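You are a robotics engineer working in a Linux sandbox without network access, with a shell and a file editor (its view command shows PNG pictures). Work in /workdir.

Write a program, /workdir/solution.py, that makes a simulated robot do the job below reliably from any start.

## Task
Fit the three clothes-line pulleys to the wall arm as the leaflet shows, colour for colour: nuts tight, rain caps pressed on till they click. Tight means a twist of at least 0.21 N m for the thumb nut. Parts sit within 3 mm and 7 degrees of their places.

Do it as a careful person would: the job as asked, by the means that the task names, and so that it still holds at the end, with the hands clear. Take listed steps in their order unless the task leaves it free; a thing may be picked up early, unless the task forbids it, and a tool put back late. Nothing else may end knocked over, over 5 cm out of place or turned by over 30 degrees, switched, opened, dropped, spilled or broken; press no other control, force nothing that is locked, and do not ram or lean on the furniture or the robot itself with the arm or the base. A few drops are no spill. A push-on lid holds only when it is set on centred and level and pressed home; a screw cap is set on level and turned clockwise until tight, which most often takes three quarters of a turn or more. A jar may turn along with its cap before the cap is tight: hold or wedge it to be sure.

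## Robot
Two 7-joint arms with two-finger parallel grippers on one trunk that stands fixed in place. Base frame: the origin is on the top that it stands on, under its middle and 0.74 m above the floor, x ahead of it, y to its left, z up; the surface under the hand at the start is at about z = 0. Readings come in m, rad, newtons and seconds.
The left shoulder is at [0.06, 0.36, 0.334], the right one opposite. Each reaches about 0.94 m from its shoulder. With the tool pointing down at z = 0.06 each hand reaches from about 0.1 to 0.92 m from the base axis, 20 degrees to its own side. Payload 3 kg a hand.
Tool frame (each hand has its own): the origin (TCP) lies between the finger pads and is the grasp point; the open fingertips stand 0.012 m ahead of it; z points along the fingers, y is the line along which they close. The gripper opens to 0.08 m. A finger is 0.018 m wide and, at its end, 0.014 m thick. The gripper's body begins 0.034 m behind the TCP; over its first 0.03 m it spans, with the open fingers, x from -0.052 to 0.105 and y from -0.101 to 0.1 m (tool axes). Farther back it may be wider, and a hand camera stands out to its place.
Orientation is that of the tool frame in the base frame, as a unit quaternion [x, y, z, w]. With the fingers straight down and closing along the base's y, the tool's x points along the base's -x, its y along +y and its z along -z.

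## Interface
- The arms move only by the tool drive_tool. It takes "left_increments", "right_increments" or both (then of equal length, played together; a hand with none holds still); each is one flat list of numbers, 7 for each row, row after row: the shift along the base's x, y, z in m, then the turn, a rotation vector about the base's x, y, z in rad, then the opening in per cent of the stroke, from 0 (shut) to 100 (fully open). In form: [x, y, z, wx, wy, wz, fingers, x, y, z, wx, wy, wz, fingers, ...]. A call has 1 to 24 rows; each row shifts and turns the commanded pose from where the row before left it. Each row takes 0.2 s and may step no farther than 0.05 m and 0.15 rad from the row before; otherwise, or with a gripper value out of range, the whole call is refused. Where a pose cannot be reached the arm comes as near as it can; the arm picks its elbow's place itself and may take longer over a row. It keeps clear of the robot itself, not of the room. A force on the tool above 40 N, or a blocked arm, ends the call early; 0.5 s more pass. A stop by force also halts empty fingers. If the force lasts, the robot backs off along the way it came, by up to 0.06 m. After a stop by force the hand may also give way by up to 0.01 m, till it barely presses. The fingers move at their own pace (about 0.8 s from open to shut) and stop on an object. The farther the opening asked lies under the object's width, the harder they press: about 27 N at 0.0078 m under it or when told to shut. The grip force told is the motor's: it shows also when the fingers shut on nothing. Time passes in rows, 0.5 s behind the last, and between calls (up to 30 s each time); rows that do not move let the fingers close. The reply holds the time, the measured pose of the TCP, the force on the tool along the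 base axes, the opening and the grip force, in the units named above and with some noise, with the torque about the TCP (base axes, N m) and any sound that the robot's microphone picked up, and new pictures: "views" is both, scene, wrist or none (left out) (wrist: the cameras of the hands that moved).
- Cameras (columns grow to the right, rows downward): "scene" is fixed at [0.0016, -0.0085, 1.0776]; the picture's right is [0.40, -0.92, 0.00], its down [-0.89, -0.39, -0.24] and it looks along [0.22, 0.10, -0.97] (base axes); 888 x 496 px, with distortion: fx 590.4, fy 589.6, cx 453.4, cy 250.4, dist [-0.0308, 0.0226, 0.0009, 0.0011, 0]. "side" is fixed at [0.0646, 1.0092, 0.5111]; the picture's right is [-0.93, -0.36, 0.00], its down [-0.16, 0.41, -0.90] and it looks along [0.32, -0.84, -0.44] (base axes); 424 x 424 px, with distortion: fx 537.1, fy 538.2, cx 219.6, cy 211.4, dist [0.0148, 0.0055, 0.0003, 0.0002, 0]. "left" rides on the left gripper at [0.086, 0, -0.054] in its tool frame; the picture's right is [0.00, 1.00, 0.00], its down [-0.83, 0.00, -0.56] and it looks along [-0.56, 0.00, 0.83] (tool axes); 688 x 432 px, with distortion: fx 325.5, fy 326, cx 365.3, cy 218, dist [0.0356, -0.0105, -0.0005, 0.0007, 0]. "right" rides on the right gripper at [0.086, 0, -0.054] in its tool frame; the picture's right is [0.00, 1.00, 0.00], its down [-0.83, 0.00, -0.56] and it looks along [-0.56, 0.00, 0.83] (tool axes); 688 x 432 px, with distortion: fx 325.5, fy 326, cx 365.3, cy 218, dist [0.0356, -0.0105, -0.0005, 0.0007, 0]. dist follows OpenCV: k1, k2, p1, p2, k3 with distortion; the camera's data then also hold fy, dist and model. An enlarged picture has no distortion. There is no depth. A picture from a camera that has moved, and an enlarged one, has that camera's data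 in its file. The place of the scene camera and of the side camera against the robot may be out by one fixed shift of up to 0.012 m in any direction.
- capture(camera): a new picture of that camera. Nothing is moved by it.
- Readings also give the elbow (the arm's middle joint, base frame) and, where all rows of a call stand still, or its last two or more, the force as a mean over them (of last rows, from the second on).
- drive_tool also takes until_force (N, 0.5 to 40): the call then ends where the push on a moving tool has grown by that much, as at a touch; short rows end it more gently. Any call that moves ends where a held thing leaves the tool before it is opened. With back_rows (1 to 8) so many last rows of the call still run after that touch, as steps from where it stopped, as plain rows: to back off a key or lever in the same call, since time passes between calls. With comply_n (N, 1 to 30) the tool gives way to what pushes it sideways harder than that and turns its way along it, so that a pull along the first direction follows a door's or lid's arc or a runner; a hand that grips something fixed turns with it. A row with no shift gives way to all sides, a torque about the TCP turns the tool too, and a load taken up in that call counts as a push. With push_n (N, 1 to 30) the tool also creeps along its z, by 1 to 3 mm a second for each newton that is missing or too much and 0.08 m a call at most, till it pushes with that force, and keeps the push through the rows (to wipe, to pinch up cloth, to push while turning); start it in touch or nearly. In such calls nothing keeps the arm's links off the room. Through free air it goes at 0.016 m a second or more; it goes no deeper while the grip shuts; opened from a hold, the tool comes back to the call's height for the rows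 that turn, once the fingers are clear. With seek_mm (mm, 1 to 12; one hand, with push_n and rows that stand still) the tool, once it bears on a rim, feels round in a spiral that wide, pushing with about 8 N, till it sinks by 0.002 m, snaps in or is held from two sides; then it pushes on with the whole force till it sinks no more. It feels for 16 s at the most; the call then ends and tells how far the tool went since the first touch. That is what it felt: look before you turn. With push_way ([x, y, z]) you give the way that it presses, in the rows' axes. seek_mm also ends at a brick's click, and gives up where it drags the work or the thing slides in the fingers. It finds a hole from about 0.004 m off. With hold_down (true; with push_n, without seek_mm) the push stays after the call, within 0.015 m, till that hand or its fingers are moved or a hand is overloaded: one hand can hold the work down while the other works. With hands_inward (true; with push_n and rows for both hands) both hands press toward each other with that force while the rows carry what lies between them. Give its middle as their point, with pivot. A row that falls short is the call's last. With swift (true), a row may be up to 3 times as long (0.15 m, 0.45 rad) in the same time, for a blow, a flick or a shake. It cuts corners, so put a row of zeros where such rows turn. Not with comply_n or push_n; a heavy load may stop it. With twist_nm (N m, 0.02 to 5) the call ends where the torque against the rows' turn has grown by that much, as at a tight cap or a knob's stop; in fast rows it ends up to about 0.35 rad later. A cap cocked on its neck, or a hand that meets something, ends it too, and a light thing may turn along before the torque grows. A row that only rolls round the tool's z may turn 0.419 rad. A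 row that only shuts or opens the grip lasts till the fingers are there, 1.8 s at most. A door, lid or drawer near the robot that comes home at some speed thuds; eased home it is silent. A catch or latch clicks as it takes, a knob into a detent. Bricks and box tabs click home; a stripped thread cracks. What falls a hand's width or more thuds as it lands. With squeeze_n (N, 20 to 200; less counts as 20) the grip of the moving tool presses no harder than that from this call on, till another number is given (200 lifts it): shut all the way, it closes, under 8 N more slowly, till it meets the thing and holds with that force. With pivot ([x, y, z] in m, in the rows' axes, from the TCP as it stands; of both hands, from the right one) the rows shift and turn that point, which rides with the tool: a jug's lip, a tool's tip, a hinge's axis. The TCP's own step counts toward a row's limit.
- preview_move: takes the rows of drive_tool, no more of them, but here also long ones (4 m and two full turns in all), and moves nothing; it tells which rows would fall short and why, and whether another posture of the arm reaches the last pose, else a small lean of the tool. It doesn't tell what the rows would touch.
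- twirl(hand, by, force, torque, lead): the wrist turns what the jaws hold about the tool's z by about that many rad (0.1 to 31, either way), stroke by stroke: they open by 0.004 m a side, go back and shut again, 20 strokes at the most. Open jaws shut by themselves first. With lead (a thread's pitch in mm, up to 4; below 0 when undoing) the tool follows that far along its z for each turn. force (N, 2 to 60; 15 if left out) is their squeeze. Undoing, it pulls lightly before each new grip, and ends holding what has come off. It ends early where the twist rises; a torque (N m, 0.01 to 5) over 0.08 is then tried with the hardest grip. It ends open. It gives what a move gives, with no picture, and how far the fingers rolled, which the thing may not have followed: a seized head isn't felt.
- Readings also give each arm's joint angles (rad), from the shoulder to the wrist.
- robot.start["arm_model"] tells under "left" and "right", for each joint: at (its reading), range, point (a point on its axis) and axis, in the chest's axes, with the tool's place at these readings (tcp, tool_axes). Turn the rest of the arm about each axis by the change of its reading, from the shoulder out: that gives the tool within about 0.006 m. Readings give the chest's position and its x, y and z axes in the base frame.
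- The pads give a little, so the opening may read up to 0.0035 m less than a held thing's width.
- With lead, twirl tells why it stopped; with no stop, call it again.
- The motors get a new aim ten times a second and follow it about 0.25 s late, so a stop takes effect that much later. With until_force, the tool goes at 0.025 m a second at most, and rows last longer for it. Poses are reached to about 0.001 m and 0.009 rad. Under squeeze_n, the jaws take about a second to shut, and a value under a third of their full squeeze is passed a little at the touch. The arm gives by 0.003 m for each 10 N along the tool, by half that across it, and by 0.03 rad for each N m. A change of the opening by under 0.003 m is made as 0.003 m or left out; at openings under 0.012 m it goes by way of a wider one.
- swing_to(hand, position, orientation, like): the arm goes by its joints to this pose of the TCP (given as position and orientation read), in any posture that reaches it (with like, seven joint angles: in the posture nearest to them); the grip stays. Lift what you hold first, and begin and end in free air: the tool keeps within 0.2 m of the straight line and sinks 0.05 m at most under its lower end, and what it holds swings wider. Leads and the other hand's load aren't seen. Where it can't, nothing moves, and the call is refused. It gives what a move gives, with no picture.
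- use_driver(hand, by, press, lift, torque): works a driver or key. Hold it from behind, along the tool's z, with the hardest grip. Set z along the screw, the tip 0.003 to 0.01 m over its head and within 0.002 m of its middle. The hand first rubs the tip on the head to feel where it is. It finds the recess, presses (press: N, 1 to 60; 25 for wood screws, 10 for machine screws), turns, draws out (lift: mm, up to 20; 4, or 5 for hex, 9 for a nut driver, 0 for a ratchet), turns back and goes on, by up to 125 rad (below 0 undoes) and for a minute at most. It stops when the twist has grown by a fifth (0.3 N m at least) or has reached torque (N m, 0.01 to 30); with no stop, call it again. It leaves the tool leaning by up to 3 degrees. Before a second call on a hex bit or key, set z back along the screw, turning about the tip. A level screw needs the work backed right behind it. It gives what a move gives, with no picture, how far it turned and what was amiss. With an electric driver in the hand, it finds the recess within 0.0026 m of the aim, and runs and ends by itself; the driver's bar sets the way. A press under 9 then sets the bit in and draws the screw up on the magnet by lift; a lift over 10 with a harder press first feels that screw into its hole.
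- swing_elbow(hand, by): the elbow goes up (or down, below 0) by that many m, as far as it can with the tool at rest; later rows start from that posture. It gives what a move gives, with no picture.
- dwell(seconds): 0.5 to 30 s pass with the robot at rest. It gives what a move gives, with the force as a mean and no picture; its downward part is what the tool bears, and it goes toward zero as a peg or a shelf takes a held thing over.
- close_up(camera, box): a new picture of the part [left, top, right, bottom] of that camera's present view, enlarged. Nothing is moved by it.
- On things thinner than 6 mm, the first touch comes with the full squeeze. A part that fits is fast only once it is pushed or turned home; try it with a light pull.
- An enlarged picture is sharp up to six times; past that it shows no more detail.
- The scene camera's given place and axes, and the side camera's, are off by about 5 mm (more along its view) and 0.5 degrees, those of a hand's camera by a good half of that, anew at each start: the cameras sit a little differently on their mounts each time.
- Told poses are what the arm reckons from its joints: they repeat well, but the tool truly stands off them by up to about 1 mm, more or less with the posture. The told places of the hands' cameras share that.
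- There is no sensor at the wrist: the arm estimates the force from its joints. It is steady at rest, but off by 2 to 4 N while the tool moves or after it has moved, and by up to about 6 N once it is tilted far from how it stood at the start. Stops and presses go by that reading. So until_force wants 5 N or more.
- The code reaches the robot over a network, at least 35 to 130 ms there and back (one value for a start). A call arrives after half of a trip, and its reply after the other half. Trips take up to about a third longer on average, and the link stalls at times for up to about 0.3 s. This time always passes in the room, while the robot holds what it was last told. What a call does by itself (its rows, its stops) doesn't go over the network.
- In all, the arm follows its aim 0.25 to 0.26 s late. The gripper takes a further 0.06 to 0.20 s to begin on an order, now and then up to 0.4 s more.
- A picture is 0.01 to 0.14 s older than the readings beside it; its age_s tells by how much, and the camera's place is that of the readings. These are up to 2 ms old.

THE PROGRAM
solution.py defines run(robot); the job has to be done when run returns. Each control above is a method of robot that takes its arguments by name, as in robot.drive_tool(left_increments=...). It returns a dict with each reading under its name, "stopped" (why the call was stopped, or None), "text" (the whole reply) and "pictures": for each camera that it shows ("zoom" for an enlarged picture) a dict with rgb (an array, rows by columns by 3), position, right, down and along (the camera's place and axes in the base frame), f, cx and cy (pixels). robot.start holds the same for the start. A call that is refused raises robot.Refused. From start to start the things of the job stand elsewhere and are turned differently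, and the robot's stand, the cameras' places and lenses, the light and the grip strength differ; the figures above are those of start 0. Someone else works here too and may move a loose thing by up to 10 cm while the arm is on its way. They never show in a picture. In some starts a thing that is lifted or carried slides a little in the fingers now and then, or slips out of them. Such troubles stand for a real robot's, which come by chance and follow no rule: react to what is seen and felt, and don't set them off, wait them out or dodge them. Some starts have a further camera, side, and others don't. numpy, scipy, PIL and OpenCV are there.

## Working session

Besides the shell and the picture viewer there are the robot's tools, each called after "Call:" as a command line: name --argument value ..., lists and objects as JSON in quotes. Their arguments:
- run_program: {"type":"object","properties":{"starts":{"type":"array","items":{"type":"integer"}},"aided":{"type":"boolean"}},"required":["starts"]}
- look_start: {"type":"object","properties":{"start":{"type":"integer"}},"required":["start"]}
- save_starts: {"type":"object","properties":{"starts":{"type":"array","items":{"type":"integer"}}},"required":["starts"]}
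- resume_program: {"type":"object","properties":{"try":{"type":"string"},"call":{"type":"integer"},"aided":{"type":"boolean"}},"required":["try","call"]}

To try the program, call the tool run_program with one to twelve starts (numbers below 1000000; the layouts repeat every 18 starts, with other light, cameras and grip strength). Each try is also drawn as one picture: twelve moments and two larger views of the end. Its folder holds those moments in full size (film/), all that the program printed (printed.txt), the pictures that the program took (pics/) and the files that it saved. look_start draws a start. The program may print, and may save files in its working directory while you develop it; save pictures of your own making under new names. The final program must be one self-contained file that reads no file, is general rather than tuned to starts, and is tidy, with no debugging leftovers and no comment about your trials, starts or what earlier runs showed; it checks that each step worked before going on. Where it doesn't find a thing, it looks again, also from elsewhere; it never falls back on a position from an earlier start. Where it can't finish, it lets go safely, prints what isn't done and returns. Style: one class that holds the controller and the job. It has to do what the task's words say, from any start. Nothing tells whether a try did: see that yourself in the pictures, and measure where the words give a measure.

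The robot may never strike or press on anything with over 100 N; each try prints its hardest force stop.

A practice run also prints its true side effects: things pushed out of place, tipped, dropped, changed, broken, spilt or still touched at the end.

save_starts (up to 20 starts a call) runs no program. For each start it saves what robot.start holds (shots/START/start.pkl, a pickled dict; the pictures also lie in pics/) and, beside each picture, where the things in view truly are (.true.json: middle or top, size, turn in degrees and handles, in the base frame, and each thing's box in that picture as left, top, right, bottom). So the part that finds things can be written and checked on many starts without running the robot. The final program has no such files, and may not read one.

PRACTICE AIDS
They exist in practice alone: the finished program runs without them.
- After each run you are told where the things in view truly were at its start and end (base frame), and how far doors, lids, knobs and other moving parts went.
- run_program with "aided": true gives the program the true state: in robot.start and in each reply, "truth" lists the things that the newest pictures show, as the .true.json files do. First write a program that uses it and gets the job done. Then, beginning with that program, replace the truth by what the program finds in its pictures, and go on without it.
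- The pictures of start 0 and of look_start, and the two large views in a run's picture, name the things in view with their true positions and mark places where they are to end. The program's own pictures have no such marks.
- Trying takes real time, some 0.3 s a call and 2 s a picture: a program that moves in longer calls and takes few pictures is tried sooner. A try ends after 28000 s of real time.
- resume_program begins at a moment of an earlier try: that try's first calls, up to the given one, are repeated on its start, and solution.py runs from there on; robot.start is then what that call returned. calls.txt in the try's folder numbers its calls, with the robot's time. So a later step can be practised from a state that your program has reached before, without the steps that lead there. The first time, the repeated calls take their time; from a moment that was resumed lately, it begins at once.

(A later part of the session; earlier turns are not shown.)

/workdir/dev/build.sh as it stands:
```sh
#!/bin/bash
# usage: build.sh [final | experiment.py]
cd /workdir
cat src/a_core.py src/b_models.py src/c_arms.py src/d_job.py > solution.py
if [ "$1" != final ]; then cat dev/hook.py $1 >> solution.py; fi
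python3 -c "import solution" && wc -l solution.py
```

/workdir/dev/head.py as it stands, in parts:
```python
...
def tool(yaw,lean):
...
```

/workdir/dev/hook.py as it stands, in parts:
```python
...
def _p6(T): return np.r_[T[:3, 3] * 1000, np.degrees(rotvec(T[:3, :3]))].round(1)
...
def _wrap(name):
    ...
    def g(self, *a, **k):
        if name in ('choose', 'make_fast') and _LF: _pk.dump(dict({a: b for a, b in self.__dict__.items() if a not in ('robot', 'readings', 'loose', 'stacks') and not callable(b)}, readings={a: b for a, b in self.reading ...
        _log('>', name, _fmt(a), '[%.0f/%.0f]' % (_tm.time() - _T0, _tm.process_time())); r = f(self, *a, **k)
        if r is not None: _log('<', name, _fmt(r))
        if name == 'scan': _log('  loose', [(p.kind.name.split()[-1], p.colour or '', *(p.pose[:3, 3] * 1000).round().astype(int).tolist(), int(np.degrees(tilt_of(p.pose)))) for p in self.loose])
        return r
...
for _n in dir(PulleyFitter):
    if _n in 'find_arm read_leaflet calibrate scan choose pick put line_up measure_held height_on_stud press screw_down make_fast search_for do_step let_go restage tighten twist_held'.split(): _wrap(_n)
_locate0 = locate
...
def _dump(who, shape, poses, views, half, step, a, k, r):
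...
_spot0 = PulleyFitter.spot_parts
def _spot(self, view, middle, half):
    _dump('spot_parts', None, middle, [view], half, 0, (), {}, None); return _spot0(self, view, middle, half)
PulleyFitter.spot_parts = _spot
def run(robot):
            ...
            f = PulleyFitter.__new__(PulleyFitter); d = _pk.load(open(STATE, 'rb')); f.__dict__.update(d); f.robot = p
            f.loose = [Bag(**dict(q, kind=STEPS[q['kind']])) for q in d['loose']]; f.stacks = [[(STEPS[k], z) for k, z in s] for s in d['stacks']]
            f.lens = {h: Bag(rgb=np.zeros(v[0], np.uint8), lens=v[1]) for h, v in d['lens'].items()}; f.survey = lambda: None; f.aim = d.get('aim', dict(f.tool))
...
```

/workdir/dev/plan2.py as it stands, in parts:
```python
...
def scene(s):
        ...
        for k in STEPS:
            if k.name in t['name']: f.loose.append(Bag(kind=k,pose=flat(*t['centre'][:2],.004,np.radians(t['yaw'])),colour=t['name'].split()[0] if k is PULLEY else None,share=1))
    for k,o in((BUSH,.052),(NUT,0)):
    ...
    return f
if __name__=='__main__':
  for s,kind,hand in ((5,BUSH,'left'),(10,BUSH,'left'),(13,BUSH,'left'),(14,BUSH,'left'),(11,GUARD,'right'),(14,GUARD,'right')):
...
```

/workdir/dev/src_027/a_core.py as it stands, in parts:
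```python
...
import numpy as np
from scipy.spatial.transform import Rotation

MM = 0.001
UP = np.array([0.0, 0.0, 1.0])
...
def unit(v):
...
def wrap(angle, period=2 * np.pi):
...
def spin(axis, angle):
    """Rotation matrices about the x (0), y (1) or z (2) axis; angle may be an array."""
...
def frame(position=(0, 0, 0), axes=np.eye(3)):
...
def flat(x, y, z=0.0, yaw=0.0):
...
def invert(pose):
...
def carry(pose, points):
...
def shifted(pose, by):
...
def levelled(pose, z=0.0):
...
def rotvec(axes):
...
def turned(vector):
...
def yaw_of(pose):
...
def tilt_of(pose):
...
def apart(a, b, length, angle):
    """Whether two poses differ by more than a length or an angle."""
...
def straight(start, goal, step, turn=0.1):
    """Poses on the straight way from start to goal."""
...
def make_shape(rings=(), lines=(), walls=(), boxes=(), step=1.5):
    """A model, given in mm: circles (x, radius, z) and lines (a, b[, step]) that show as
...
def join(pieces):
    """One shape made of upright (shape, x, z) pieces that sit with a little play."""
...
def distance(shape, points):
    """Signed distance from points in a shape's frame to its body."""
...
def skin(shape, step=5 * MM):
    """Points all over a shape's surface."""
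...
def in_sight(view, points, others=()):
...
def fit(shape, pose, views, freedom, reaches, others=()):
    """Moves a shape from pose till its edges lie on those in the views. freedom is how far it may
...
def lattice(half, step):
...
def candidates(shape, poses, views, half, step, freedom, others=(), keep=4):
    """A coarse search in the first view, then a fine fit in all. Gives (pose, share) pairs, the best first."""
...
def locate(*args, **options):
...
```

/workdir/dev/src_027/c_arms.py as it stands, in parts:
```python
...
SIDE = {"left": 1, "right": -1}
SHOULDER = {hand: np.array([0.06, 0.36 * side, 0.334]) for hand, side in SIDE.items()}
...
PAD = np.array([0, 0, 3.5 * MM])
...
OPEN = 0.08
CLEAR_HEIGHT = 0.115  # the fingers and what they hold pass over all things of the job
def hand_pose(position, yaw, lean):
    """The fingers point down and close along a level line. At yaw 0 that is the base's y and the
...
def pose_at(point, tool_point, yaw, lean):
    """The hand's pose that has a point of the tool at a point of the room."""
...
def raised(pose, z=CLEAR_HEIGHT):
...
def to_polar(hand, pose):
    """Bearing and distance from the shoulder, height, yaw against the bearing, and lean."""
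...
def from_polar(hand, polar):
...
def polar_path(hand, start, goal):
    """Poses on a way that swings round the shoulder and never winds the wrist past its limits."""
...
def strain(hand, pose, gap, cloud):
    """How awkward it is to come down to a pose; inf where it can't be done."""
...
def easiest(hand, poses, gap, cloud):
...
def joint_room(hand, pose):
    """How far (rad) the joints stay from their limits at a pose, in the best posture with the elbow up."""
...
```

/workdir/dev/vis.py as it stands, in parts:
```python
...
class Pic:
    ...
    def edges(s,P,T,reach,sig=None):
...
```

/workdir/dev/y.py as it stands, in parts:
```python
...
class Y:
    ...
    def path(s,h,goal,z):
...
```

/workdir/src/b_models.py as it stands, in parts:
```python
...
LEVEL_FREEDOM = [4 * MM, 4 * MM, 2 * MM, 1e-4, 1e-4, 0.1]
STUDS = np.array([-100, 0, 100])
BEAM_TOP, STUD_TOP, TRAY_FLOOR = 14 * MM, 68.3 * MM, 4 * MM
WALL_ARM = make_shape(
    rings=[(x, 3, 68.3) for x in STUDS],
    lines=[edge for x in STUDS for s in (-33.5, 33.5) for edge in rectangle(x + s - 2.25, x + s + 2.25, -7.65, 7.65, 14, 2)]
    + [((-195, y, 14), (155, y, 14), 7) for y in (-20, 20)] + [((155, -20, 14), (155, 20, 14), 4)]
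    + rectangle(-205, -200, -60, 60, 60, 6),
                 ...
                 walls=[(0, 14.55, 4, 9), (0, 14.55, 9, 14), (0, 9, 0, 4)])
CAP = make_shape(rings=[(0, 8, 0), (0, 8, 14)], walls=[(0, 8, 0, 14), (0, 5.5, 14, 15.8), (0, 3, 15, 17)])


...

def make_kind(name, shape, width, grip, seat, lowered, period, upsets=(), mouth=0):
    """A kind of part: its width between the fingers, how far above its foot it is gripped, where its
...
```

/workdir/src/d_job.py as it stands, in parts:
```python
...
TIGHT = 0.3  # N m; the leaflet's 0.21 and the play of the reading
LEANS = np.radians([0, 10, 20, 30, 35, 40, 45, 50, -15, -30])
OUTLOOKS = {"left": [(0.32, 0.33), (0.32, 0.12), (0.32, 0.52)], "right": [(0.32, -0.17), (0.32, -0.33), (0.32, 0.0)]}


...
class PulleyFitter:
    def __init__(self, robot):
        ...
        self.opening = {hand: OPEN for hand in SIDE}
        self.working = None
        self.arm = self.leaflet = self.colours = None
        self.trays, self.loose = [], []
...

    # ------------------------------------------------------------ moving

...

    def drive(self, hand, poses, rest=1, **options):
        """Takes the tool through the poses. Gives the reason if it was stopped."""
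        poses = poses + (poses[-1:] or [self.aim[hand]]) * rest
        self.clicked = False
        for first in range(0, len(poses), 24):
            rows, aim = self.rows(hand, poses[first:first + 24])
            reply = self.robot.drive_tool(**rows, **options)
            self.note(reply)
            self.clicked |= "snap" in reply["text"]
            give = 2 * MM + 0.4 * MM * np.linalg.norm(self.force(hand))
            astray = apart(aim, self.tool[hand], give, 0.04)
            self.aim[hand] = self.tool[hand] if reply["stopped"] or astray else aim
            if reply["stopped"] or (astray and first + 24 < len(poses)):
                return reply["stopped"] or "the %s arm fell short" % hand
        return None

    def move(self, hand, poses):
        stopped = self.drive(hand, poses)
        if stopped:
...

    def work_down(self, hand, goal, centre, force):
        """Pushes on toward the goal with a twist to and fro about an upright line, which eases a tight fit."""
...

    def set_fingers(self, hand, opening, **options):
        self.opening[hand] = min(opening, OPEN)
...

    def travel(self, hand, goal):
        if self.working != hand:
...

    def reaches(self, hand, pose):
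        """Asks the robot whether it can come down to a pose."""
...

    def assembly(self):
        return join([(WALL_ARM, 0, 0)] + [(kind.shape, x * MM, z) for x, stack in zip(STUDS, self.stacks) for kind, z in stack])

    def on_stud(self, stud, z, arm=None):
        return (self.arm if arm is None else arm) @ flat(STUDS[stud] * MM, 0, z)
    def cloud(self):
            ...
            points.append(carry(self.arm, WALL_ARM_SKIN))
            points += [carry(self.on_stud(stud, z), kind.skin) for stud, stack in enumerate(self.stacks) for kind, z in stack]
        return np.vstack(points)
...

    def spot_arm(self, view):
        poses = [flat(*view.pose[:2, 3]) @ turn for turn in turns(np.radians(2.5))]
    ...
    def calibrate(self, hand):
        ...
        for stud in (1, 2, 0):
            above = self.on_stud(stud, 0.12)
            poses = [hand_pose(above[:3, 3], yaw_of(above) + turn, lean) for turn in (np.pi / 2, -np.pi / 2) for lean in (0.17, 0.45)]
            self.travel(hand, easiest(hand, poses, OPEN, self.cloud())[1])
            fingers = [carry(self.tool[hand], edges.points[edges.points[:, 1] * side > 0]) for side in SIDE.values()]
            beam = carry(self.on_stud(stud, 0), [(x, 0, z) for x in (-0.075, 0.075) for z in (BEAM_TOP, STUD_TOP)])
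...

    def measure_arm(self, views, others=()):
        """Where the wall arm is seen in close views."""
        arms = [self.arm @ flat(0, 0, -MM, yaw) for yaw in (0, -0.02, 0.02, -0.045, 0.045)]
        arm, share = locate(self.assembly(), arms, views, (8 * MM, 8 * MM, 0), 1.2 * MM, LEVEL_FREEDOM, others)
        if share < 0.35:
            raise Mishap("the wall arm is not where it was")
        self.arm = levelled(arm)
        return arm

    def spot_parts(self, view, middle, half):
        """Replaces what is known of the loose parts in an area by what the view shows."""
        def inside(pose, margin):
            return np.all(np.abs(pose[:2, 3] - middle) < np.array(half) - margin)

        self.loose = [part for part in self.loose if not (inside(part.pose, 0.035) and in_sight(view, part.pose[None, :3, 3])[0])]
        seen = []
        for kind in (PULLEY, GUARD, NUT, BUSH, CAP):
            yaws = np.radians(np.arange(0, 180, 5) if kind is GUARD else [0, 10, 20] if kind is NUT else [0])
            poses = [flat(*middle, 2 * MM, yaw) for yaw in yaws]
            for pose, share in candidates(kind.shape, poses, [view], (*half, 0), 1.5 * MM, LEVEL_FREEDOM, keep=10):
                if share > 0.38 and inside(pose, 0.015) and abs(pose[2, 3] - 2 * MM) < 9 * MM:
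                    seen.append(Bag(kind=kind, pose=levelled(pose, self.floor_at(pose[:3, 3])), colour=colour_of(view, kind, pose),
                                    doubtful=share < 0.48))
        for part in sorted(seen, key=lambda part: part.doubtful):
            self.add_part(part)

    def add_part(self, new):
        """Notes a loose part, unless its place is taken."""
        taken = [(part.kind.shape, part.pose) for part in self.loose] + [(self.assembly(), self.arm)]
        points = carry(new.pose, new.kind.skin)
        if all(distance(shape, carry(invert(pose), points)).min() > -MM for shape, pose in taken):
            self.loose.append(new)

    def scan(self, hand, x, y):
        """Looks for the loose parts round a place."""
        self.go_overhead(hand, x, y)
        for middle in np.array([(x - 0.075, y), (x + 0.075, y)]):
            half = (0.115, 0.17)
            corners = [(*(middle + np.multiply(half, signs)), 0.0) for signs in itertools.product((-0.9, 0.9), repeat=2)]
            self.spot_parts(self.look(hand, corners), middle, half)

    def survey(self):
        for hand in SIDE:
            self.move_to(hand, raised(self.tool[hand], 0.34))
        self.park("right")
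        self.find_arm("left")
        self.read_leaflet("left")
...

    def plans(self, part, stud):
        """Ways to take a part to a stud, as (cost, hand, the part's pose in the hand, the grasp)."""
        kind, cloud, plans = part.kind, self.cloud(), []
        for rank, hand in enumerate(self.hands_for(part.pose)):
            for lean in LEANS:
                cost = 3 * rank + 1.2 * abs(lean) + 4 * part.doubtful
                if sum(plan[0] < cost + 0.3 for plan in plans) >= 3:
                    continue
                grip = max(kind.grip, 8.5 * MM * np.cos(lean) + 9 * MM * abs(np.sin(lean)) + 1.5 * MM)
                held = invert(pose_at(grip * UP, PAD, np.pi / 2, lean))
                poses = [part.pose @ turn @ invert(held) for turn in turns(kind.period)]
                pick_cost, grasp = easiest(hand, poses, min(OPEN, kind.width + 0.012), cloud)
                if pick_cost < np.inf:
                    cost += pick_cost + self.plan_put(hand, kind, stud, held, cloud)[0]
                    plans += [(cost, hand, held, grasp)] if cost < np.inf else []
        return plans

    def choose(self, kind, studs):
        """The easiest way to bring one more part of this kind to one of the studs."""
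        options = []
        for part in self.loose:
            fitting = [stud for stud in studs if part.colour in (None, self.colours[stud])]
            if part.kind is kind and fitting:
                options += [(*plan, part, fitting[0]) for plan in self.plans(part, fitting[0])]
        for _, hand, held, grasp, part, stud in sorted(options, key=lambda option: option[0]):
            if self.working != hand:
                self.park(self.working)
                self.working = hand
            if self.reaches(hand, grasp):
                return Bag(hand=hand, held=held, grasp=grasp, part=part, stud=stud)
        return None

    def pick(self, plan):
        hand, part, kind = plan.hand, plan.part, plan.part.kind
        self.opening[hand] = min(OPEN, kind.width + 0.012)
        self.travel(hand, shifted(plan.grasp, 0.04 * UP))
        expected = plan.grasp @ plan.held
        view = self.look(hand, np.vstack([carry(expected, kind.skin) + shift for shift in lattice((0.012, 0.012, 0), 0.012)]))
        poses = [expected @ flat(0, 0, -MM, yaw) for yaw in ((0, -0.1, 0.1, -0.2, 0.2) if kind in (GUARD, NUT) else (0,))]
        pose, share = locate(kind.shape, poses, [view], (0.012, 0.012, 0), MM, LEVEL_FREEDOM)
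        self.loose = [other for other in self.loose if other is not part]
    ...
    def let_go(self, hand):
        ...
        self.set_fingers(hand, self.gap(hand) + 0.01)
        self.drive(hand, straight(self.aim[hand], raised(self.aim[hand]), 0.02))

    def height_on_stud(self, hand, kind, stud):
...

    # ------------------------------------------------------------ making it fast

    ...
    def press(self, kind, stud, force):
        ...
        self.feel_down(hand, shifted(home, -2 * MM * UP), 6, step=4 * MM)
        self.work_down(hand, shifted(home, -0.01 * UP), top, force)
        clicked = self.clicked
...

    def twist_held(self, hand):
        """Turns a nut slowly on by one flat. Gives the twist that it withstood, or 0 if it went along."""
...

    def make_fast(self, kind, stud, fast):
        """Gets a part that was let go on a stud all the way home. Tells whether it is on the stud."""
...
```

View /workdir/dev/m.png

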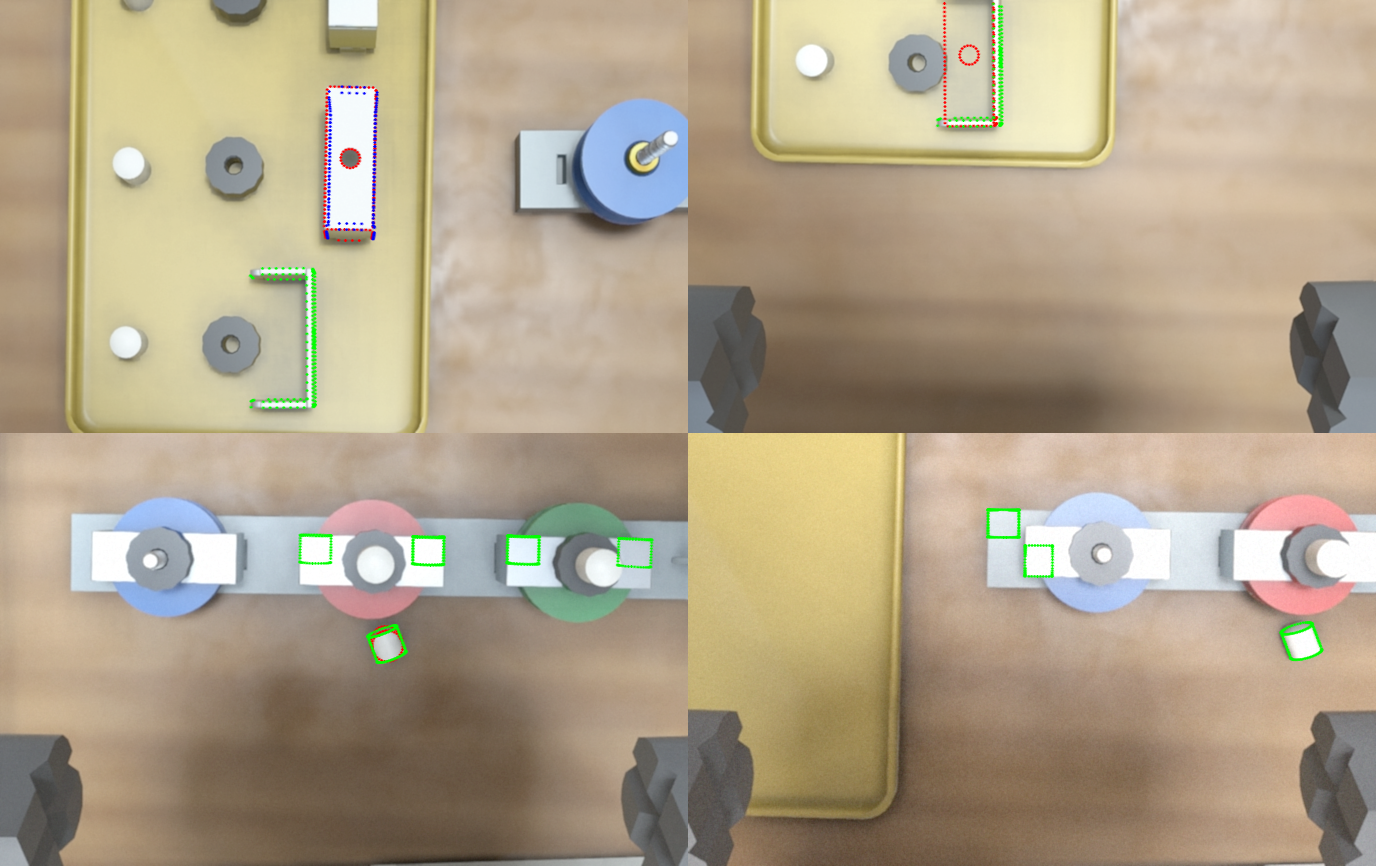

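```bash
cd /workdir; python3 - <<'E'
s=open('src/b_models.py').read()
a=s.index('def make_kind');b=s.index('STEPS = ')
s=s[:a]+'''def make_rest(shape, tilt, yaws):
    """A way to stand or lie, tilted about the part's x: its pose over a level place on the floor,
    and the turns in which it has to be looked for."""
    axes = spin(0, np.radians(tilt))
    points = skin(shape) @ axes.T
    pose = frame((0, -points[:, 1].mean() * abs(axes[2, 1]), -points[:, 2].min()), axes)
    return Bag(shape=shape, pose=pose, yaws=np.radians(yaws), upset=tilt > 0, on_side=0 < tilt < 180,
               freedom=(np.reshape(LEVEL_FREEDOM, (2, 3)) @ np.abs(axes)).ravel())


def make_kind(name, rests, width, grip, seat, lowered, period, mouth=0):
    """A kind of part: its width between the fingers, how far above its foot it is gripped, where its
    foot is when it is home and how low the fingers take it, the turn (degrees) that leaves it
    looking the same, and how far above its foot its hole begins."""
    shape = rests[0].shape
    return Kind(name=name, shape=shape, skin=skin(shape), rests=rests, width=width * MM, grip=grip * MM,
                seat=seat * MM, lowered=lowered * MM, period=np.radians(period), mouth=mouth * MM)


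BUSH = make_kind("axle bush", [make_rest(BUSH, 0, [0]), make_rest(BUSH, 106, range(0, 360, 10))],
                 width=15, grip=18.5, seat=14, lowered=14, period=15)
PULLEY = make_kind("pulley", [make_rest(PULLEY, 0, [0])], width=58, grip=10, seat=18, lowered=26, period=15)
GUARD = make_kind("line guard", [make_rest(GUARD, tilt, range(0, 360 if tilt == 90 else 180, 5)) for tilt in (0, 90, 180)],
                  width=70, grip=27, seat=9, lowered=9, period=180, mouth=29)
NUT = make_kind("thumb nut", [make_rest(NUT, 0, [0, 10, 20])], width=29, grip=10.5, seat=41, lowered=48, period=30)
CAP = make_kind("rain cap", [make_rest(CAP, 0, [0]), make_rest(LYING_CAP, 90, range(0, 360, 10))],
                width=16, grip=11.5, seat=59.5, lowered=59.5, period=15)
'''+s[b:]
s=s.replace('''CAP = make_shape(rings=[(0, 8, 0), (0, 8, 14)], walls=[(0, 8, 0, 14), (0, 5.5, 14, 15.8), (0, 3, 15, 17)])
''','''CAP_WALLS = [(0, 8, 0, 14), (0, 5.5, 14, 15.8), (0, 3, 15, 17)]
CAP_DOME = [(x, 0, 4.8 + np.sqrt(149 - x * x)) for x in np.linspace(-8, 8, 6)]
CAP = make_shape(rings=[(0, 8, 0), (0, 8, 14)], walls=CAP_WALLS)
LYING_CAP = make_shape(rings=[(0, 8, 0)], lines=zip(CAP_DOME, CAP_DOME[1:]), walls=CAP_WALLS[:1])
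''')
open('src/b_models.py','w').write(s)

s=open('src/d_job.py').read()
def sub(old,new,count=1):
    global s
    assert s.count(old)>=1,old
    s=s.replace(old,new,count)
def between(a,b,new):
    global s
    i=s.index(a);j=s.index(b,i) if b else len(s);s=s[:i]+new+s[j:]
sub('''LEANS = np.radians([0, 10, 20, 30, 35, 40, 45, 50, -15, -30])
''','''LEANS = np.radians([0, 10, 20, 30, 35, 40, 45, 50, -15, -30])
RIGHTING_LEANS = np.radians([50, 45, 40])
''')
between('''        self.working = None
''','''    # ------------------------------------------------------------ moving''','''        self.working = "right"  # the other hand keeps out of its way
        self.clicked = False
        self.arm = self.leaflet = self.colours = None
        self.trays, self.loose = [], []
        self.stacks = [[], [], []]  # for each stud, the kinds of the parts that are home on it
        self.carried = None  # the part in the working hand
        self.begun = None  # the stud that may have a part on it that isn't home yet
        self.unclear = []  # places that have to be looked at again
        self.mistakes = []  # (rest, place) where a closer look showed no such part

''')
between('''    def drive(self''','''    def move(self''','''    def drive(self, hand, poses, rest=1, **options):
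        """Takes the tool through the poses. Gives the reason if it didn't get there."""
        poses = poses + (poses[-1:] or [self.aim[hand]]) * rest
        for first in range(0, len(poses), 24):
            rows, aim = self.rows(hand, poses[first:first + 24])
            reply = self.robot.drive_tool(**rows, **options)
            self.note(reply)
            self.clicked |= "snap" in reply["text"]
            give = 2 * MM + 0.4 * MM * np.linalg.norm(self.force(hand))
            astray = apart(aim, self.tool[hand], give, 0.04)
            self.aim[hand] = self.tool[hand] if reply["stopped"] or astray else aim
            if reply["stopped"]:
                return reply["stopped"]
            if apart(aim, self.tool[hand], give + 8 * MM, 0.1) or (astray and first + 24 < len(poses)):
                return "the %s arm fell short" % hand
        return None

''')
between('''    def work_down(self''','''    def set_fingers''','''    def work_down(self, hand, goal, centre, force, twist):
        """Pushes on toward the goal with a twist to and fro about an upright line, which eases a part in."""
        start = self.aim[hand]
        twists = itertools.cycle(twist * np.array([0.5, 1, 0.5, 0, -0.5, -1, -0.5, 0]))
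        poses = [frame(centre, spin(2, angle)) @ frame(-centre) @ shifted(start, share * (goal - start)[:3, 3])
                 for share, angle in zip(np.linspace(0, 1, 25)[1:], twists)]
        self.drive(hand, poses, rest=0, until_force=force)

    def lift(self, hand, z=CLEAR_HEIGHT):
        self.drive(hand, straight(self.aim[hand], raised(self.aim[hand], z), 0.02))

''')
between('''    def travel(self''','''    def reaches''','''    def take_turn(self, hand):
        if self.working != hand:
            self.park(self.working)
            self.working = hand

    def travel(self, hand, goal):
        self.take_turn(hand)
        self.move(hand, self.route(hand, goal))

    def park(self, hand):
        self.move(hand, self.route(hand, from_polar(hand, (0.5 * SIDE[hand], 0.39, 0.33, 0, 0.25))))

    def untwist(self, hand):
        """Swings the arm back into its usual posture if its wrist has turned over."""
        if abs(self.readings[hand + "_joint angles"][4]) > 1.55:
            self.lift(hand, 0.2)
            pose = from_polar(hand, (to_polar(hand, self.tool[hand])[0], 0.42, 0.25, 0, 0.25))
            self.note(self.robot.swing_to(hand=hand, position=pose[:3, 3].tolist(), like=list(self.robot.start[hand + "_joint angles"]),
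                                          orientation=Rotation.from_matrix(pose[:3, :3]).as_quat().tolist()))
            self.aim[hand] = self.tool[hand]

''')
between('''    def assembly(self''','''    def on_stud''','''    def fitted(self):
        return [(kind.shape, x * MM, kind.seat) for x, stack in zip(STUDS, self.stacks) for kind in stack]

    def assembly(self):
        return join([(WALL_ARM, 0, 0)] + self.fitted())

''')
sub('''points += [carry(self.on_stud(stud, z), kind.skin) for stud, stack in enumerate(self.stacks) for kind, z in stack]''',
'''points += [carry(self.on_stud(stud, kind.seat), kind.skin) for stud, stack in enumerate(self.stacks) for kind in stack]''')
sub('''    def spot_arm(self''','''    def go_over_stud(self, hand, stud):
        above = self.on_stud(stud, 0.12)
        poses = [hand_pose(above[:3, 3], yaw_of(above) + turn, lean) for turn in (np.pi / 2, -np.pi / 2) for lean in (0.17, 0.45)]
        self.travel(hand, easiest(hand, poses, OPEN, self.cloud())[1])

    def spot_arm(self''')
between('''            above = self.on_stud(stud, 0.12)
            poses''','''            fingers = [''','''            self.go_over_stud(hand, stud)
''')
between('''    def measure_arm(self''','''    def survey''','''    def measure_arm(self, views, others=()):
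        """Where the wall arm is seen in close views: first with all that is on it, then by its own edges."""
        arms = [self.arm @ flat(0, 0, -MM, yaw) for yaw in (0, -0.02, 0.02, -0.045, 0.045)]
        arm, share = locate(self.assembly(), arms, views, (8 * MM, 8 * MM, 0), 1.2 * MM, LEVEL_FREEDOM, others)
        if share < 0.45:
            raise Mishap("the wall arm is not where it was")
        screens = [*others, *((shape, arm @ flat(x, 0, z)) for shape, x, z in self.fitted())]
        arm, _ = fit(WALL_ARM, arm, views, [0.7 * MM, 0.7 * MM, 0.3 * MM, 1e-4, 1e-4, 0.005], (0.7 * MM, 0.4 * MM, 0.3 * MM), screens)
        self.arm = levelled(arm)
        return arm

    def spot_parts(self, view, middle, half, wanted):
        """Replaces what is known of the loose parts in an area by what the view shows.
        Parts of the wanted kind are also looked for lying."""
        def inside(pose, margin):
            return np.all(np.abs(pose[:2, 3] - middle) < np.array(half) - margin)

        self.loose = [part for part in self.loose if not (inside(part.pose, 0.035) and in_sight(view, part.pose[None, :3, 3])[0])]
        seen = []
        for size, kind in enumerate((PULLEY, GUARD, NUT, BUSH, CAP)):
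            for rest in kind.rests if kind is wanted else kind.rests[:1]:
                poses = [flat(*middle, 2 * MM, yaw) @ rest.pose for yaw in rest.yaws]
                for pose, share in candidates(rest.shape, poses, [view], (*half, 0), 1.5 * MM, rest.freedom, keep=10):
                    place = pose @ invert(rest.pose)
                    share -= 0.1 * rest.upset + 0.15 * sum(rest is taken and not apart(place, at, 8 * MM, 1) for taken, at in self.mistakes)
                    if share > 0.38 and inside(place, 0.015) and abs(place[2, 3] - 2 * MM) < 9 * MM:
                        place = levelled(place, self.floor_at(place[:3, 3]))
                        part = Bag(kind=kind, rest=rest, place=place, pose=place @ rest.pose, doubtful=share < 0.48,
                                   colour=colour_of(view, kind, pose))
                        seen.append(((part.doubtful, size, -share), part))
        for _, part in sorted(seen, key=lambda ranked: ranked[0]):
            self.add_part(part)

    def add_part(self, new):
        """Notes a loose part, unless its place is taken."""
        taken = [(part.kind.shape, part.pose) for part in self.loose] + [(self.assembly(), self.arm), (POSTS, np.eye(4))]
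        points = carry(new.pose, new.kind.skin)
        if all(distance(shape, carry(invert(pose), points)).min() > -MM for shape, pose in taken):
            self.loose.append(new)

    def scan(self, hand, x, y, wanted=None):
        """Looks for the loose parts round a place."""
        self.go_overhead(hand, x, y)
        for middle in np.array([(x - 0.075, y), (x + 0.075, y)]):
            half = (0.115, 0.17)
            corners = [(*(middle + np.multiply(half, signs)), 0.0) for signs in itertools.product((-0.9, 0.9), repeat=2)]
            self.spot_parts(self.look(hand, corners), middle, half, wanted)

''')
sub('''            self.move_to(hand, raised(self.tool[hand], 0.34))
        self.park("right")
''','''            self.lift(hand, 0.34)
''')
between('''    def plans(self''','''    # ------------------------------------------------------------ making it fast''','''    def plans(self, part, stud):
        """Ways to take a part to a stud, or to turn it upright, as (cost, hand, its pose in the hand, the grasp)."""
        kind, rest, cloud, plans = part.kind, part.rest, self.cloud(), []
        for rank, hand in enumerate(self.hands_for(part.pose)):
            for lean in RIGHTING_LEANS if rest.upset else LEANS:
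                cost = 3 * rank + 4 * part.doubtful + (10 - 4 * lean if rest.upset else 1.2 * abs(lean))
                if sum(plan[0] < cost + 0.3 for plan in plans) >= 3:
                    continue
                pad = carry(rest.pose, kind.grip * UP)
                pad[2] = max(pad[2], 8.5 * MM * np.cos(lean) + 9 * MM * abs(np.sin(lean)) + 1.5 * MM)
                grasp = pose_at(pad, PAD, -np.pi / 2, lean)
                held = invert(grasp) @ rest.pose
                poses = [part.place @ turn @ grasp for turn in turns(2 * np.pi if rest.on_side else kind.period)]
                pick_cost, grasp = easiest(hand, poses, min(OPEN, kind.width + 0.012), cloud)
                if pick_cost < np.inf:
                    cost += pick_cost + (0 if rest.upset else self.plan_put(hand, kind, stud, held, cloud)[0])
                    plans += [(cost, hand, held, grasp)] if cost < np.inf else []
        return plans

    def choose(self, kind, studs):
        """The easiest way to bring one more part of this kind to one of the studs."""
        options = []
        for part in self.loose:
            fitting = [stud for stud in studs if part.colour in (None, self.colours[stud])]
            if part.kind is kind and fitting:
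                options += [(*plan, part, fitting[0]) for plan in self.plans(part, fitting[0])]
        for _, hand, held, grasp, part, stud in sorted(options, key=lambda option: option[0]):
            self.take_turn(hand)
            if self.reaches(hand, grasp):
                return Bag(hand=hand, held=held, grasp=grasp, part=part, stud=stud)
        return None

    def pick(self, plan):
        hand, part, kind, rest = plan.hand, plan.part, plan.part.kind, plan.part.rest
        self.opening[hand] = min(OPEN, kind.width + 0.012)
        self.travel(hand, shifted(plan.grasp, 0.04 * UP))
        expected = plan.grasp @ plan.held @ invert(rest.pose)
        view = self.look(hand, np.vstack([carry(part.pose, kind.skin) + shift for shift in lattice((0.012, 0.012, 0), 0.012)]))
        poses = [expected @ flat(0, 0, -MM, yaw) @ rest.pose for yaw in (0, -0.1, 0.1, -0.2, 0.2)[:len(rest.yaws)]]
        pose, share = locate(rest.shape, poses, [view], (0.012, 0.012, 0), MM, rest.freedom)
        self.loose = [other for other in self.loose if other is not part]
        if share < 0.4 or colour_of(view, kind, pose) != part.colour:
            self.mistakes.append((rest, part.place))
            raise Mishap("the %s is not where it was" % kind.name)
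        grasp = levelled(pose @ invert(rest.pose), expected[2, 3]) @ rest.pose @ invert(plan.held)
        self.move_to(hand, shifted(grasp, 0.025 * UP))
        if self.feel_down(hand, grasp, 8, step=4 * MM):
            if self.tool[hand][2, 3] > grasp[2, 3] + 3 * MM:
                raise Mishap("the fingers met something on their way to the %s" % kind.name)
            self.move_to(hand, shifted(self.tool[hand], MM * UP))
        self.set_fingers(hand, 0, squeeze_n=30)
        self.check_hold(hand, kind)
        self.carried = Bag(kind=kind, held=plan.held)

    def check_hold(self, hand, kind):
        if self.gap(hand) < 0.01:
            self.carried = None
        if not -3.5 * MM < self.gap(hand) - kind.width < 2 * MM:
            raise Mishap("the %s is not between the fingers" % kind.name)

    def let_go(self, hand):
        """Takes the load off the hand, opens it a little and draws it up."""
        push = self.force(hand)[2]
        if push > 5:
            self.drive(hand, [shifted(self.aim[hand], push * 0.3 * MM * UP)])
        if self.opening[hand] == 0:
            self.set_fingers(hand, self.gap(hand) + 0.01)
        self.carried = None
        self.lift(hand)

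    def set_down(self, hand):
        """Stands the carried part on a free place, as upright as the hand can hold it."""
        kind, held, cloud = self.carried.kind, self.carried.held, self.cloud()
        spots = lattice((0.11, 0.4), 0.02) + (0.33, self.arm[1, 3])
        free = cKDTree(cloud[:, :2]).query(spots)[0] - np.hypot(*kind.skin[:, :2].T).max()
        awkward = 0.01 / np.clip(free, 1e-6, 0.05) + 4 * np.abs(np.linalg.norm(spots - SHOULDER[hand][:2], axis=1) - 0.45)
        spots = [spots[i] for i in np.argsort(awkward)[:30:3] if free[i] > 0.01]
        upright = wrap(np.arctan2(held[0, 2], -held[2, 2]) + 1) - 1
        for lean in sorted(np.radians(np.arange(-40, 51, 5)), key=lambda lean: abs(lean - upright)):
            low = carry(hand_pose((0, 0, 0), 0, lean) @ held, kind.skin)[:, 2].min()
            poses = [hand_pose((*spot, self.floor_at((*spot, 0)) - low), yaw, lean) for spot in spots for yaw in np.arange(12) * np.pi / 6]
            cost, goal = easiest(hand, poses or [self.aim[hand]], min(OPEN, kind.width + 0.01), cloud)
            if poses and cost < 4 and self.reaches(hand, goal):
                self.unclear.append(goal[:2, 3])
                self.travel(hand, shifted(goal, 0.025 * UP))
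                self.feel_down(hand, shifted(goal, -6 * MM * UP), 6)
                return self.let_go(hand)
        raise Stuck("there is no place to set the %s down" % kind.name)

    # ------------------------------------------------------------ putting it on

    def measure_held(self, view, hand, kind, held):
        """The part's pose in the hand: it may have slid or swung between the pads."""
        swings = [frame(PAD) @ frame(axes=spin(1, angle)) @ frame(-PAD) for angle in np.radians(np.arange(-48, 49, 4))]
        rolls = [flat(0, 0, 0, yaw) for yaw in ((0, -0.17, 0.17) if kind is NUT else (0,))]
        freedom = [MM, 3 * MM, 3 * MM, 0.05, 0.01, 0.1 if kind is NUT else 0.02]
        found = []
        for half, tried in ((2 * MM, [np.eye(4)]), (0.01, swings)):
            poses = [self.tool[hand] @ swing @ held @ roll for swing in tried for roll in rolls]
            found.append(locate(kind.shape, poses, [view], [half] * 3, MM, freedom))
        pose, share = found[1] if found[1][1] > found[0][1] + 0.08 else found[0]
        if share < 0.3:
            raise Mishap("the %s can't be made out in the fingers" % kind.name)
        return invert(self.tool[hand]) @ pose

    def put_pose(self, hand, stud):
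        cost, pose = self.plan_put(hand, self.carried.kind, stud, self.carried.held, self.cloud())
        if cost == np.inf:
            raise Mishap("the %s sits too crooked in the fingers" % self.carried.kind.name)
        return pose

    def line_up(self, hand, stud):
        """Holds the carried part just over the stud, by sight. Gives the hand's pose that would
        have its foot on the table."""
        part, kind, hover = self.carried, self.carried.kind, STUD_TOP + 0.018
        self.travel(hand, shifted(self.put_pose(hand, stud), (hover - kind.lowered) * UP))
        for _ in range(6):
            self.check_hold(hand, kind)
            ends = [(x, y, BEAM_TOP) for x in (-0.04, 0.04) for y in (-0.02, 0.02)]
            close = self.look(hand, np.vstack([carry(self.tool[hand] @ part.held, kind.skin), carry(self.on_stud(stud, 0), ends)]))
            part.held = self.measure_held(close, hand, kind, part.held)
            pose = self.tool[hand] @ part.held
            if tilt_of(pose) > 0.12:
                self.travel(hand, shifted(self.put_pose(hand, stud), (hover - kind.lowered) * UP))
                continue
            place = self.on_stud(stud, 0, self.measure_arm([self.look(hand), close], [(kind.shape, pose)]))
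            turn = wrap(yaw_of(place) - yaw_of(pose), np.pi) if kind is GUARD else 0
            base = frame(place[:3, 3], spin(2, turn) @ turned(np.cross(pose[:3, 2], UP)) @ pose[:3, :3]) @ invert(part.held)
            if not apart(self.tool[hand], shifted(base, hover * UP), 3 * MM, 0.04):
                return base
            self.move_to(hand, shifted(base, hover * UP))
        raise Mishap("the %s won't line up with its stud" % kind.name)

    def thread_on(self, hand, kind, base):
        """Takes the carried part down its stud and wiggles it where it catches. Tells whether it is on."""
        def at(foot):
            return shifted(base, foot * UP)

        def foot():
            return self.tool[hand][2, 3] - base[2, 3]

        on = kind.seat + 2.5 * MM if kind is GUARD else STUD_TOP - 4 * MM
        self.move_to(hand, at(STUD_TOP + 3 * MM))
        caught = kind is not GUARD and self.feel_down(hand, at(STUD_TOP - 5 * MM), 7, step=MM)
        for _ in range(3):
            if caught and foot() > on:
                before = foot()
                self.work_down(hand, at(before - 5 * MM), (base @ self.carried.held)[:3, 3], 12, 0.05 if kind is GUARD else 0.16)
                self.check_hold(hand, kind)
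                if foot() > max(on, before - 2 * MM):
                    return False
            caught = self.feel_down(hand, at(kind.lowered - 1.5 * MM), 9, step=2.5 * MM)
            self.check_hold(hand, kind)
            if foot() < on:
                return True
        return False

    def put(self, hand, stud):
        kind = self.carried.kind
        for nudge in (0.2, 1.3, -1.1, 2.4, -2.2):
            base = self.line_up(hand, stud)
            base = shifted(base, nudge * MM * unit(base[:3, 0] * (1, 1, 0)))
            if self.thread_on(hand, kind, base):
                if kind is CAP and not self.clicked:
                    self.feel_down(hand, shifted(base, (kind.seat - 0.008) * UP), 28, step=MM)
                return self.let_go(hand)
        raise Mishap("the %s won't go onto its stud" % kind.name)

    def height_on_stud(self, hand, kind, stud):
        """How high the foot of a part is seen on a stud; None if it isn't on it."""
        self.set_fingers(hand, OPEN)
        ends = [(x, y, z) for x in (-0.04, 0.04) for y in (-0.03, 0.03) for z in (BEAM_TOP, STUD_TOP + 0.015)]
        close = self.look(hand, carry(self.on_stud(stud, 0), ends))
        arm = self.measure_arm([self.look(hand), close], [(kind.shape, self.on_stud(stud, kind.lowered))])
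        span = (STUD_TOP - kind.mouth - kind.seat) / 2
        poses = [self.on_stud(stud, kind.seat + span, arm) @ flat(0, 0, 0, yaw) for yaw in ((0, 0.17, 0.35) if kind is NUT else (0,))]
        for askew in (0.01, 0.1):
            pose, share = locate(kind.shape, poses, [close], (MM, MM, span + 2 * MM), 0.8 * MM,
                                 [MM, MM, 3 * MM, askew, askew, 0.1], [(self.assembly(), arm)])
            x, y, z = (invert(self.on_stud(stud, 0, arm)) @ pose)[:3, 3]
            if share > 0.4 and np.hypot(x, y) < 3 * MM:
                return z
        return None

''')
between('''        self.work_down(hand, shifted(home, -0.01''','''    def twist_held''','''        self.work_down(hand, shifted(home, -8 * MM * UP), top, force, 0.25)
        self.lift(hand)

''')
sub('''        self.drive(hand, straight(self.aim[hand], raised(self.aim[hand]), 0.02))
        return tight''','''        self.lift(hand)
        return tight''')
between('''    def make_fast(self''',None,'''    def make_fast(self, kind, stud):
        """Gets a part that was let go on a stud all the way home. Tells whether it is on the stud."""
        tight, presses = False, 0
        for _ in range(5):
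            foot = self.height_on_stud(self.working, kind, stud)
            if foot is None:
                return False
            fast = tight if kind is NUT else self.clicked or presses > 1 if kind is CAP else True
            if fast and foot < kind.seat + (3.5 if kind is CAP else 2.5 if presses or tight else 1.5) * MM:
                self.stacks[stud].append(kind)
                return True
            if kind is NUT:
                tight = self.screw_down(stud, foot)
            else:
                self.press(kind, stud, 35)
                presses += 1
        raise Stuck("the %s won't go home" % kind.name)

    # ------------------------------------------------------------ the steps

    def withdraw(self):
        """Gets the working hand clear, without dropping what it carries."""
        if self.carried:
            self.lift(self.working)
        else:
            self.let_go(self.working)
        self.untwist(self.working)

    def put_right(self, kind):
        """Deals with what an attempt that went wrong has left."""
        hand = self.working
        if self.begun is not None:
            self.find_arm(hand)
        if self.carried:
            self.set_down(hand)
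        elif self.begun is not None:
            self.go_over_stud(hand, self.begun)
            if not self.make_fast(kind, self.begun):
                self.unclear.append(self.on_stud(self.begun, 0)[:2, 3])
        self.begun = None
        while self.unclear:
            self.opening[self.working] = OPEN
            self.scan(self.working, *self.unclear[-1], kind)
            self.unclear.pop()

    def search_for(self, kind, studs):
        for hand in sorted(SIDE, key=lambda hand: hand != self.working):
            self.opening[hand] = OPEN
            for x, y in OUTLOOKS[hand]:
                self.scan(hand, x, y, kind)
                plan = self.choose(kind, studs)
                if plan:
                    return plan
        raise Stuck("no %s can be found and reached" % kind.name)

    def do_step(self, kind):
        """Fits a part of this kind to each stud that lacks one."""
        for _ in range(8):
            self.put_right(kind)
            studs = [stud for stud, stack in enumerate(self.stacks) if kind not in stack]
            if not studs:
                return
            plan = self.choose(kind, studs) or self.search_for(kind, studs)
            self.unclear = [plan.part.place[:2, 3]]
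            self.pick(plan)
            if plan.part.rest.upset:
                self.unclear = []
                continue
            self.begun, self.clicked = plan.stud, False
            self.put(plan.hand, plan.stud)
            if self.make_fast(kind, plan.stud):
                self.begun, self.unclear = None, []
        raise Stuck("too many attempts with the %ss" % kind.name)

    def persist(self, action, *arguments):
        for _ in range(10):
            try:
                return action(*arguments)
            except (Mishap, self.robot.Refused) as mishap:
                print("Trying again:", mishap)
                self.withdraw()
        raise Stuck("too many mishaps")

    def leave(self):
        """Ends with empty hands, clear of the work."""
        self.withdraw()
        if self.carried:
            self.set_down(self.working)
        self.park(self.working)

    def run(self):
        try:
            self.persist(self.survey)
            for kind in STEPS:
                self.persist(self.do_step, kind)
            print("All three pulleys are fitted.")
        except (Stuck, self.robot.Refused) as reason:
            print("Not finished:", reason)
            for stud, stack in enumerate(self.stacks):
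                print("Stud %d still lacks:" % (stud + 1), ", ".join(kind.name for kind in STEPS[len(stack):]) or "nothing")
        try:
            self.persist(self.leave)
        except (Stuck, self.robot.Refused) as reason:
            print("The hand could not be cleared:", reason)


def run(robot):
    PulleyFitter(robot).run()
''')
open('src/d_job.py','w').write(s)

s=open('src/c_arms.py').read()
between('TRUNK = ','OPEN = ','''POST_PLACES = [(60, 360, 65), (60, -360, 65), (0, 0, 40)]  # x, y and radius of the arms' feet and the camera's mast
POSTS = make_shape(boxes=[((x - r, y - r, -10), (x + r, y + r, 400)) for x, y, r in POST_PLACES])
TRUNK = np.vstack([skin(make_shape(walls=[(0, r, 0, 400)]), 0.02) + (x * MM, y * MM, 0) for x, y, r in POST_PLACES])
''')
open('src/c_arms.py','w').write(s)
s=open('src/a_core.py').read()
sub('from scipy.spatial.transform','from scipy.spatial import cKDTree\nfrom scipy.spatial.transform')
open('src/a_core.py','w').write(s)

s=open('dev/hook.py').read()
sub("if name in ('choose', 'make_fast') and _LF: _pk.dump(dict({a: b for a, b in self.__dict__.items() if a not in ('robot', 'readings', 'loose', 'stacks') and not callable(b)}","if name in ('choose', 'make_fast') and _LF: _pk.dump(dict({a: b for a, b in self.__dict__.items() if a not in ('robot', 'readings', 'loose', 'stacks', 'mistakes', 'carried') and not callable(b)}")
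sub("loose=[dict(p.__dict__, kind=STEPS.index(p.kind)) for p in self.loose], stacks=[[(STEPS.index(k), z) for k, z in s] for s in self.stacks]","loose=[dict(p.__dict__, kind=STEPS.index(p.kind), rest=[r is p.rest for r in p.kind.rests].index(True)) for p in self.loose], stacks=[[(STEPS.index(k), 0) for k in s] for s in self.stacks]")
sub("f.loose = [Bag(**dict(q, kind=STEPS[q['kind']])) for q in d['loose']]; f.stacks = [[(STEPS[k], z) for k, z in s] for s in d['stacks']]","f.loose = [Bag(**dict(q, kind=STEPS[q['kind']], rest=STEPS[q['kind']].rests[q.get('rest', 0)], place=q.get('place', q['pose']))) for q in d['loose']]; f.stacks = [[STEPS[k] for k, z in s] for s in d['stacks']]\n            f.mistakes, f.carried, f.begun, f.unclear, f.clicked = [], None, d.get('begun'), d.get('unclear', []), d.get('clicked', False); f.mount = {h: frame(m[:3, 3], turned(rotvec(m[:3, :3]))) for h, m in f.mount.items()}; f.tool = {h: frame(m[:3, 3], turned(rotvec(m[:3, :3]))) for h, m in f.tool.items()}; d['aim'] = {h: frame(m[:3, 3], turned(rotvec(m[:3, :3]))) for h, m in d['aim'].items()}")
sub("restage tighten twist_held","twist_held set_down thread_on untwist withdraw")
sub("""def _spot(self, view, middle, half):
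    _dump('spot_parts', None, middle, [view], half, 0, (), {}, None); return _spot0(self, view, middle, half)""","""def _spot(self, view, middle, half, wanted):
    _dump('spot_parts', None, middle, [view], half, 0, (), {}, None); return _spot0(self, view, middle, half, wanted)""")
sub("*(p.pose[:3, 3] * 1000).round().astype(int).tolist(), int(np.degrees(tilt_of(p.pose)))) for p in self.loose])","*(p.place[:2, 3] * 1000).round().astype(int).tolist(), int(np.degrees(tilt_of(p.pose))), '?' * p.doubtful) for p in self.loose])")
open('dev/hook.py','w').write(s)
s=open('dev/plan2.py').read()
s=s[:s.index("if __name__")].replace("f.loose.append(Bag(kind=k,pose=flat(*t['centre'][:2],.004,np.radians(t['yaw'])),","f.loose.append(Bag(kind=k,rest=k.rests[0],doubtful=False,place=flat(*t['centre'][:2],.004,np.radians(t['yaw'])),pose=flat(*t['centre'][:2],.004,np.radians(t['yaw'])),")
open('dev/plan2.py','w').write(s)
E
dev/build.sh; cat > dev/plan_all.py <<'E'
import sys;sys.path.insert(0,'/workdir/dev')
from plan2 import *
for s in map(int,sys.argv[1:]):
    f=scene(s);o=[]
    for kind in STEPS:
        for _ in range(3):
            studs=[j for j,k in enumerate(f.stacks) if kind not in k];p=f.choose(kind,studs)
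            if p is None: o.append(kind.name[-3:]+':NONE');break
            g=to_polar(p.hand,p.grasp);c,put=f.plan_put(p.hand,kind,p.stud,p.held,f.cloud());q=to_polar(p.hand,put)
            way=min(joint_room(p.hand,x) for x in polar_path(p.hand,raised(p.grasp),raised(put)))
            pc=strain(p.hand,p.grasp,min(OPEN,kind.width+.012),f.cloud())
            if pc+c>2.2 or way<.08 or g[4]<-.01 or p.hand!=f.hands_for(p.part.pose)[0]: o.append('%s%d:%s r%d y%d l%d c%.1f>y%d c%.1f w%.2f'%(kind.name[-3:],p.stud,p.hand[0],g[1]*1e3,g[3]*57.3,round(g[4]*57.3),pc,q[3]*57.3,c,way))
            f.loose=[x for x in f.loose if x is not p.part];f.stacks[p.stud].append(kind)
    print(s,' | '.join(o),flush=True)
E
(timeout 560 python3 dev/plan_all.py 0 1 2 3 4 5 6 7 8 > /tmp/p1.txt 2>&1 &) ; timeout 560 python3 dev/plan_all.py 9 10 11 12 13 14 15 16 17; sleep 5; cat /tmp/p1.txt
```

```text
1404 solution.py
9 
10 ush2:r r704 y56 l0 c0.6>y6 c1.6 w0.35
11 
12 
13 ush2:r r724 y77 l0 c0.6>y2 c1.6 w0.40 | ley1:l r147 y-25 l50 c1.9>y49 c0.3 w0.17
14 ush2:l r133 y39 l50 c2.5>y-1 c0.4 w0.12
15 
16 
17 
0 
1 
2 
3 
4 
5 ush2:l r164 y35 l40 c2.9>y-7 c0.5 w0.09
6 
7 
8 
```

```bash
cd /workdir; mkdir -p dev/x; cat > dev/x/exp.py <<'E'
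STATE='/workdir/runs/027_start37/state_309.pkl'
def experiment(f):
    plan=f.choose(NUT,[1,2]);f.pick(plan);h=plan.hand
    for dx,dy in ((1.0,0),(0,1.2),(-1.6,0),(0,-1.8),(1.6,1.6)):
        base=f.line_up(h,1);a0=f.arm.copy()
        x=unit(base[:3,0]*(1,1,0));b=shifted(base,MM*(dx*x+dy*np.cross(UP,x)))
        ok=f.thread_on(h,NUT,b);print(dx,dy,ok,'foot %.1f'%(1e3*(f.tool[h][2,3]-base[2,3])),'arm',_p6(a0)[[0,1,5]])
    f.begun=1;f.withdraw();f.put_right(NUT)
    print([(p.kind.name,_p6(p.pose)) for p in f.loose])
E
dev/build.sh dev/x/exp.py
```

```text
1413 solution.py
```

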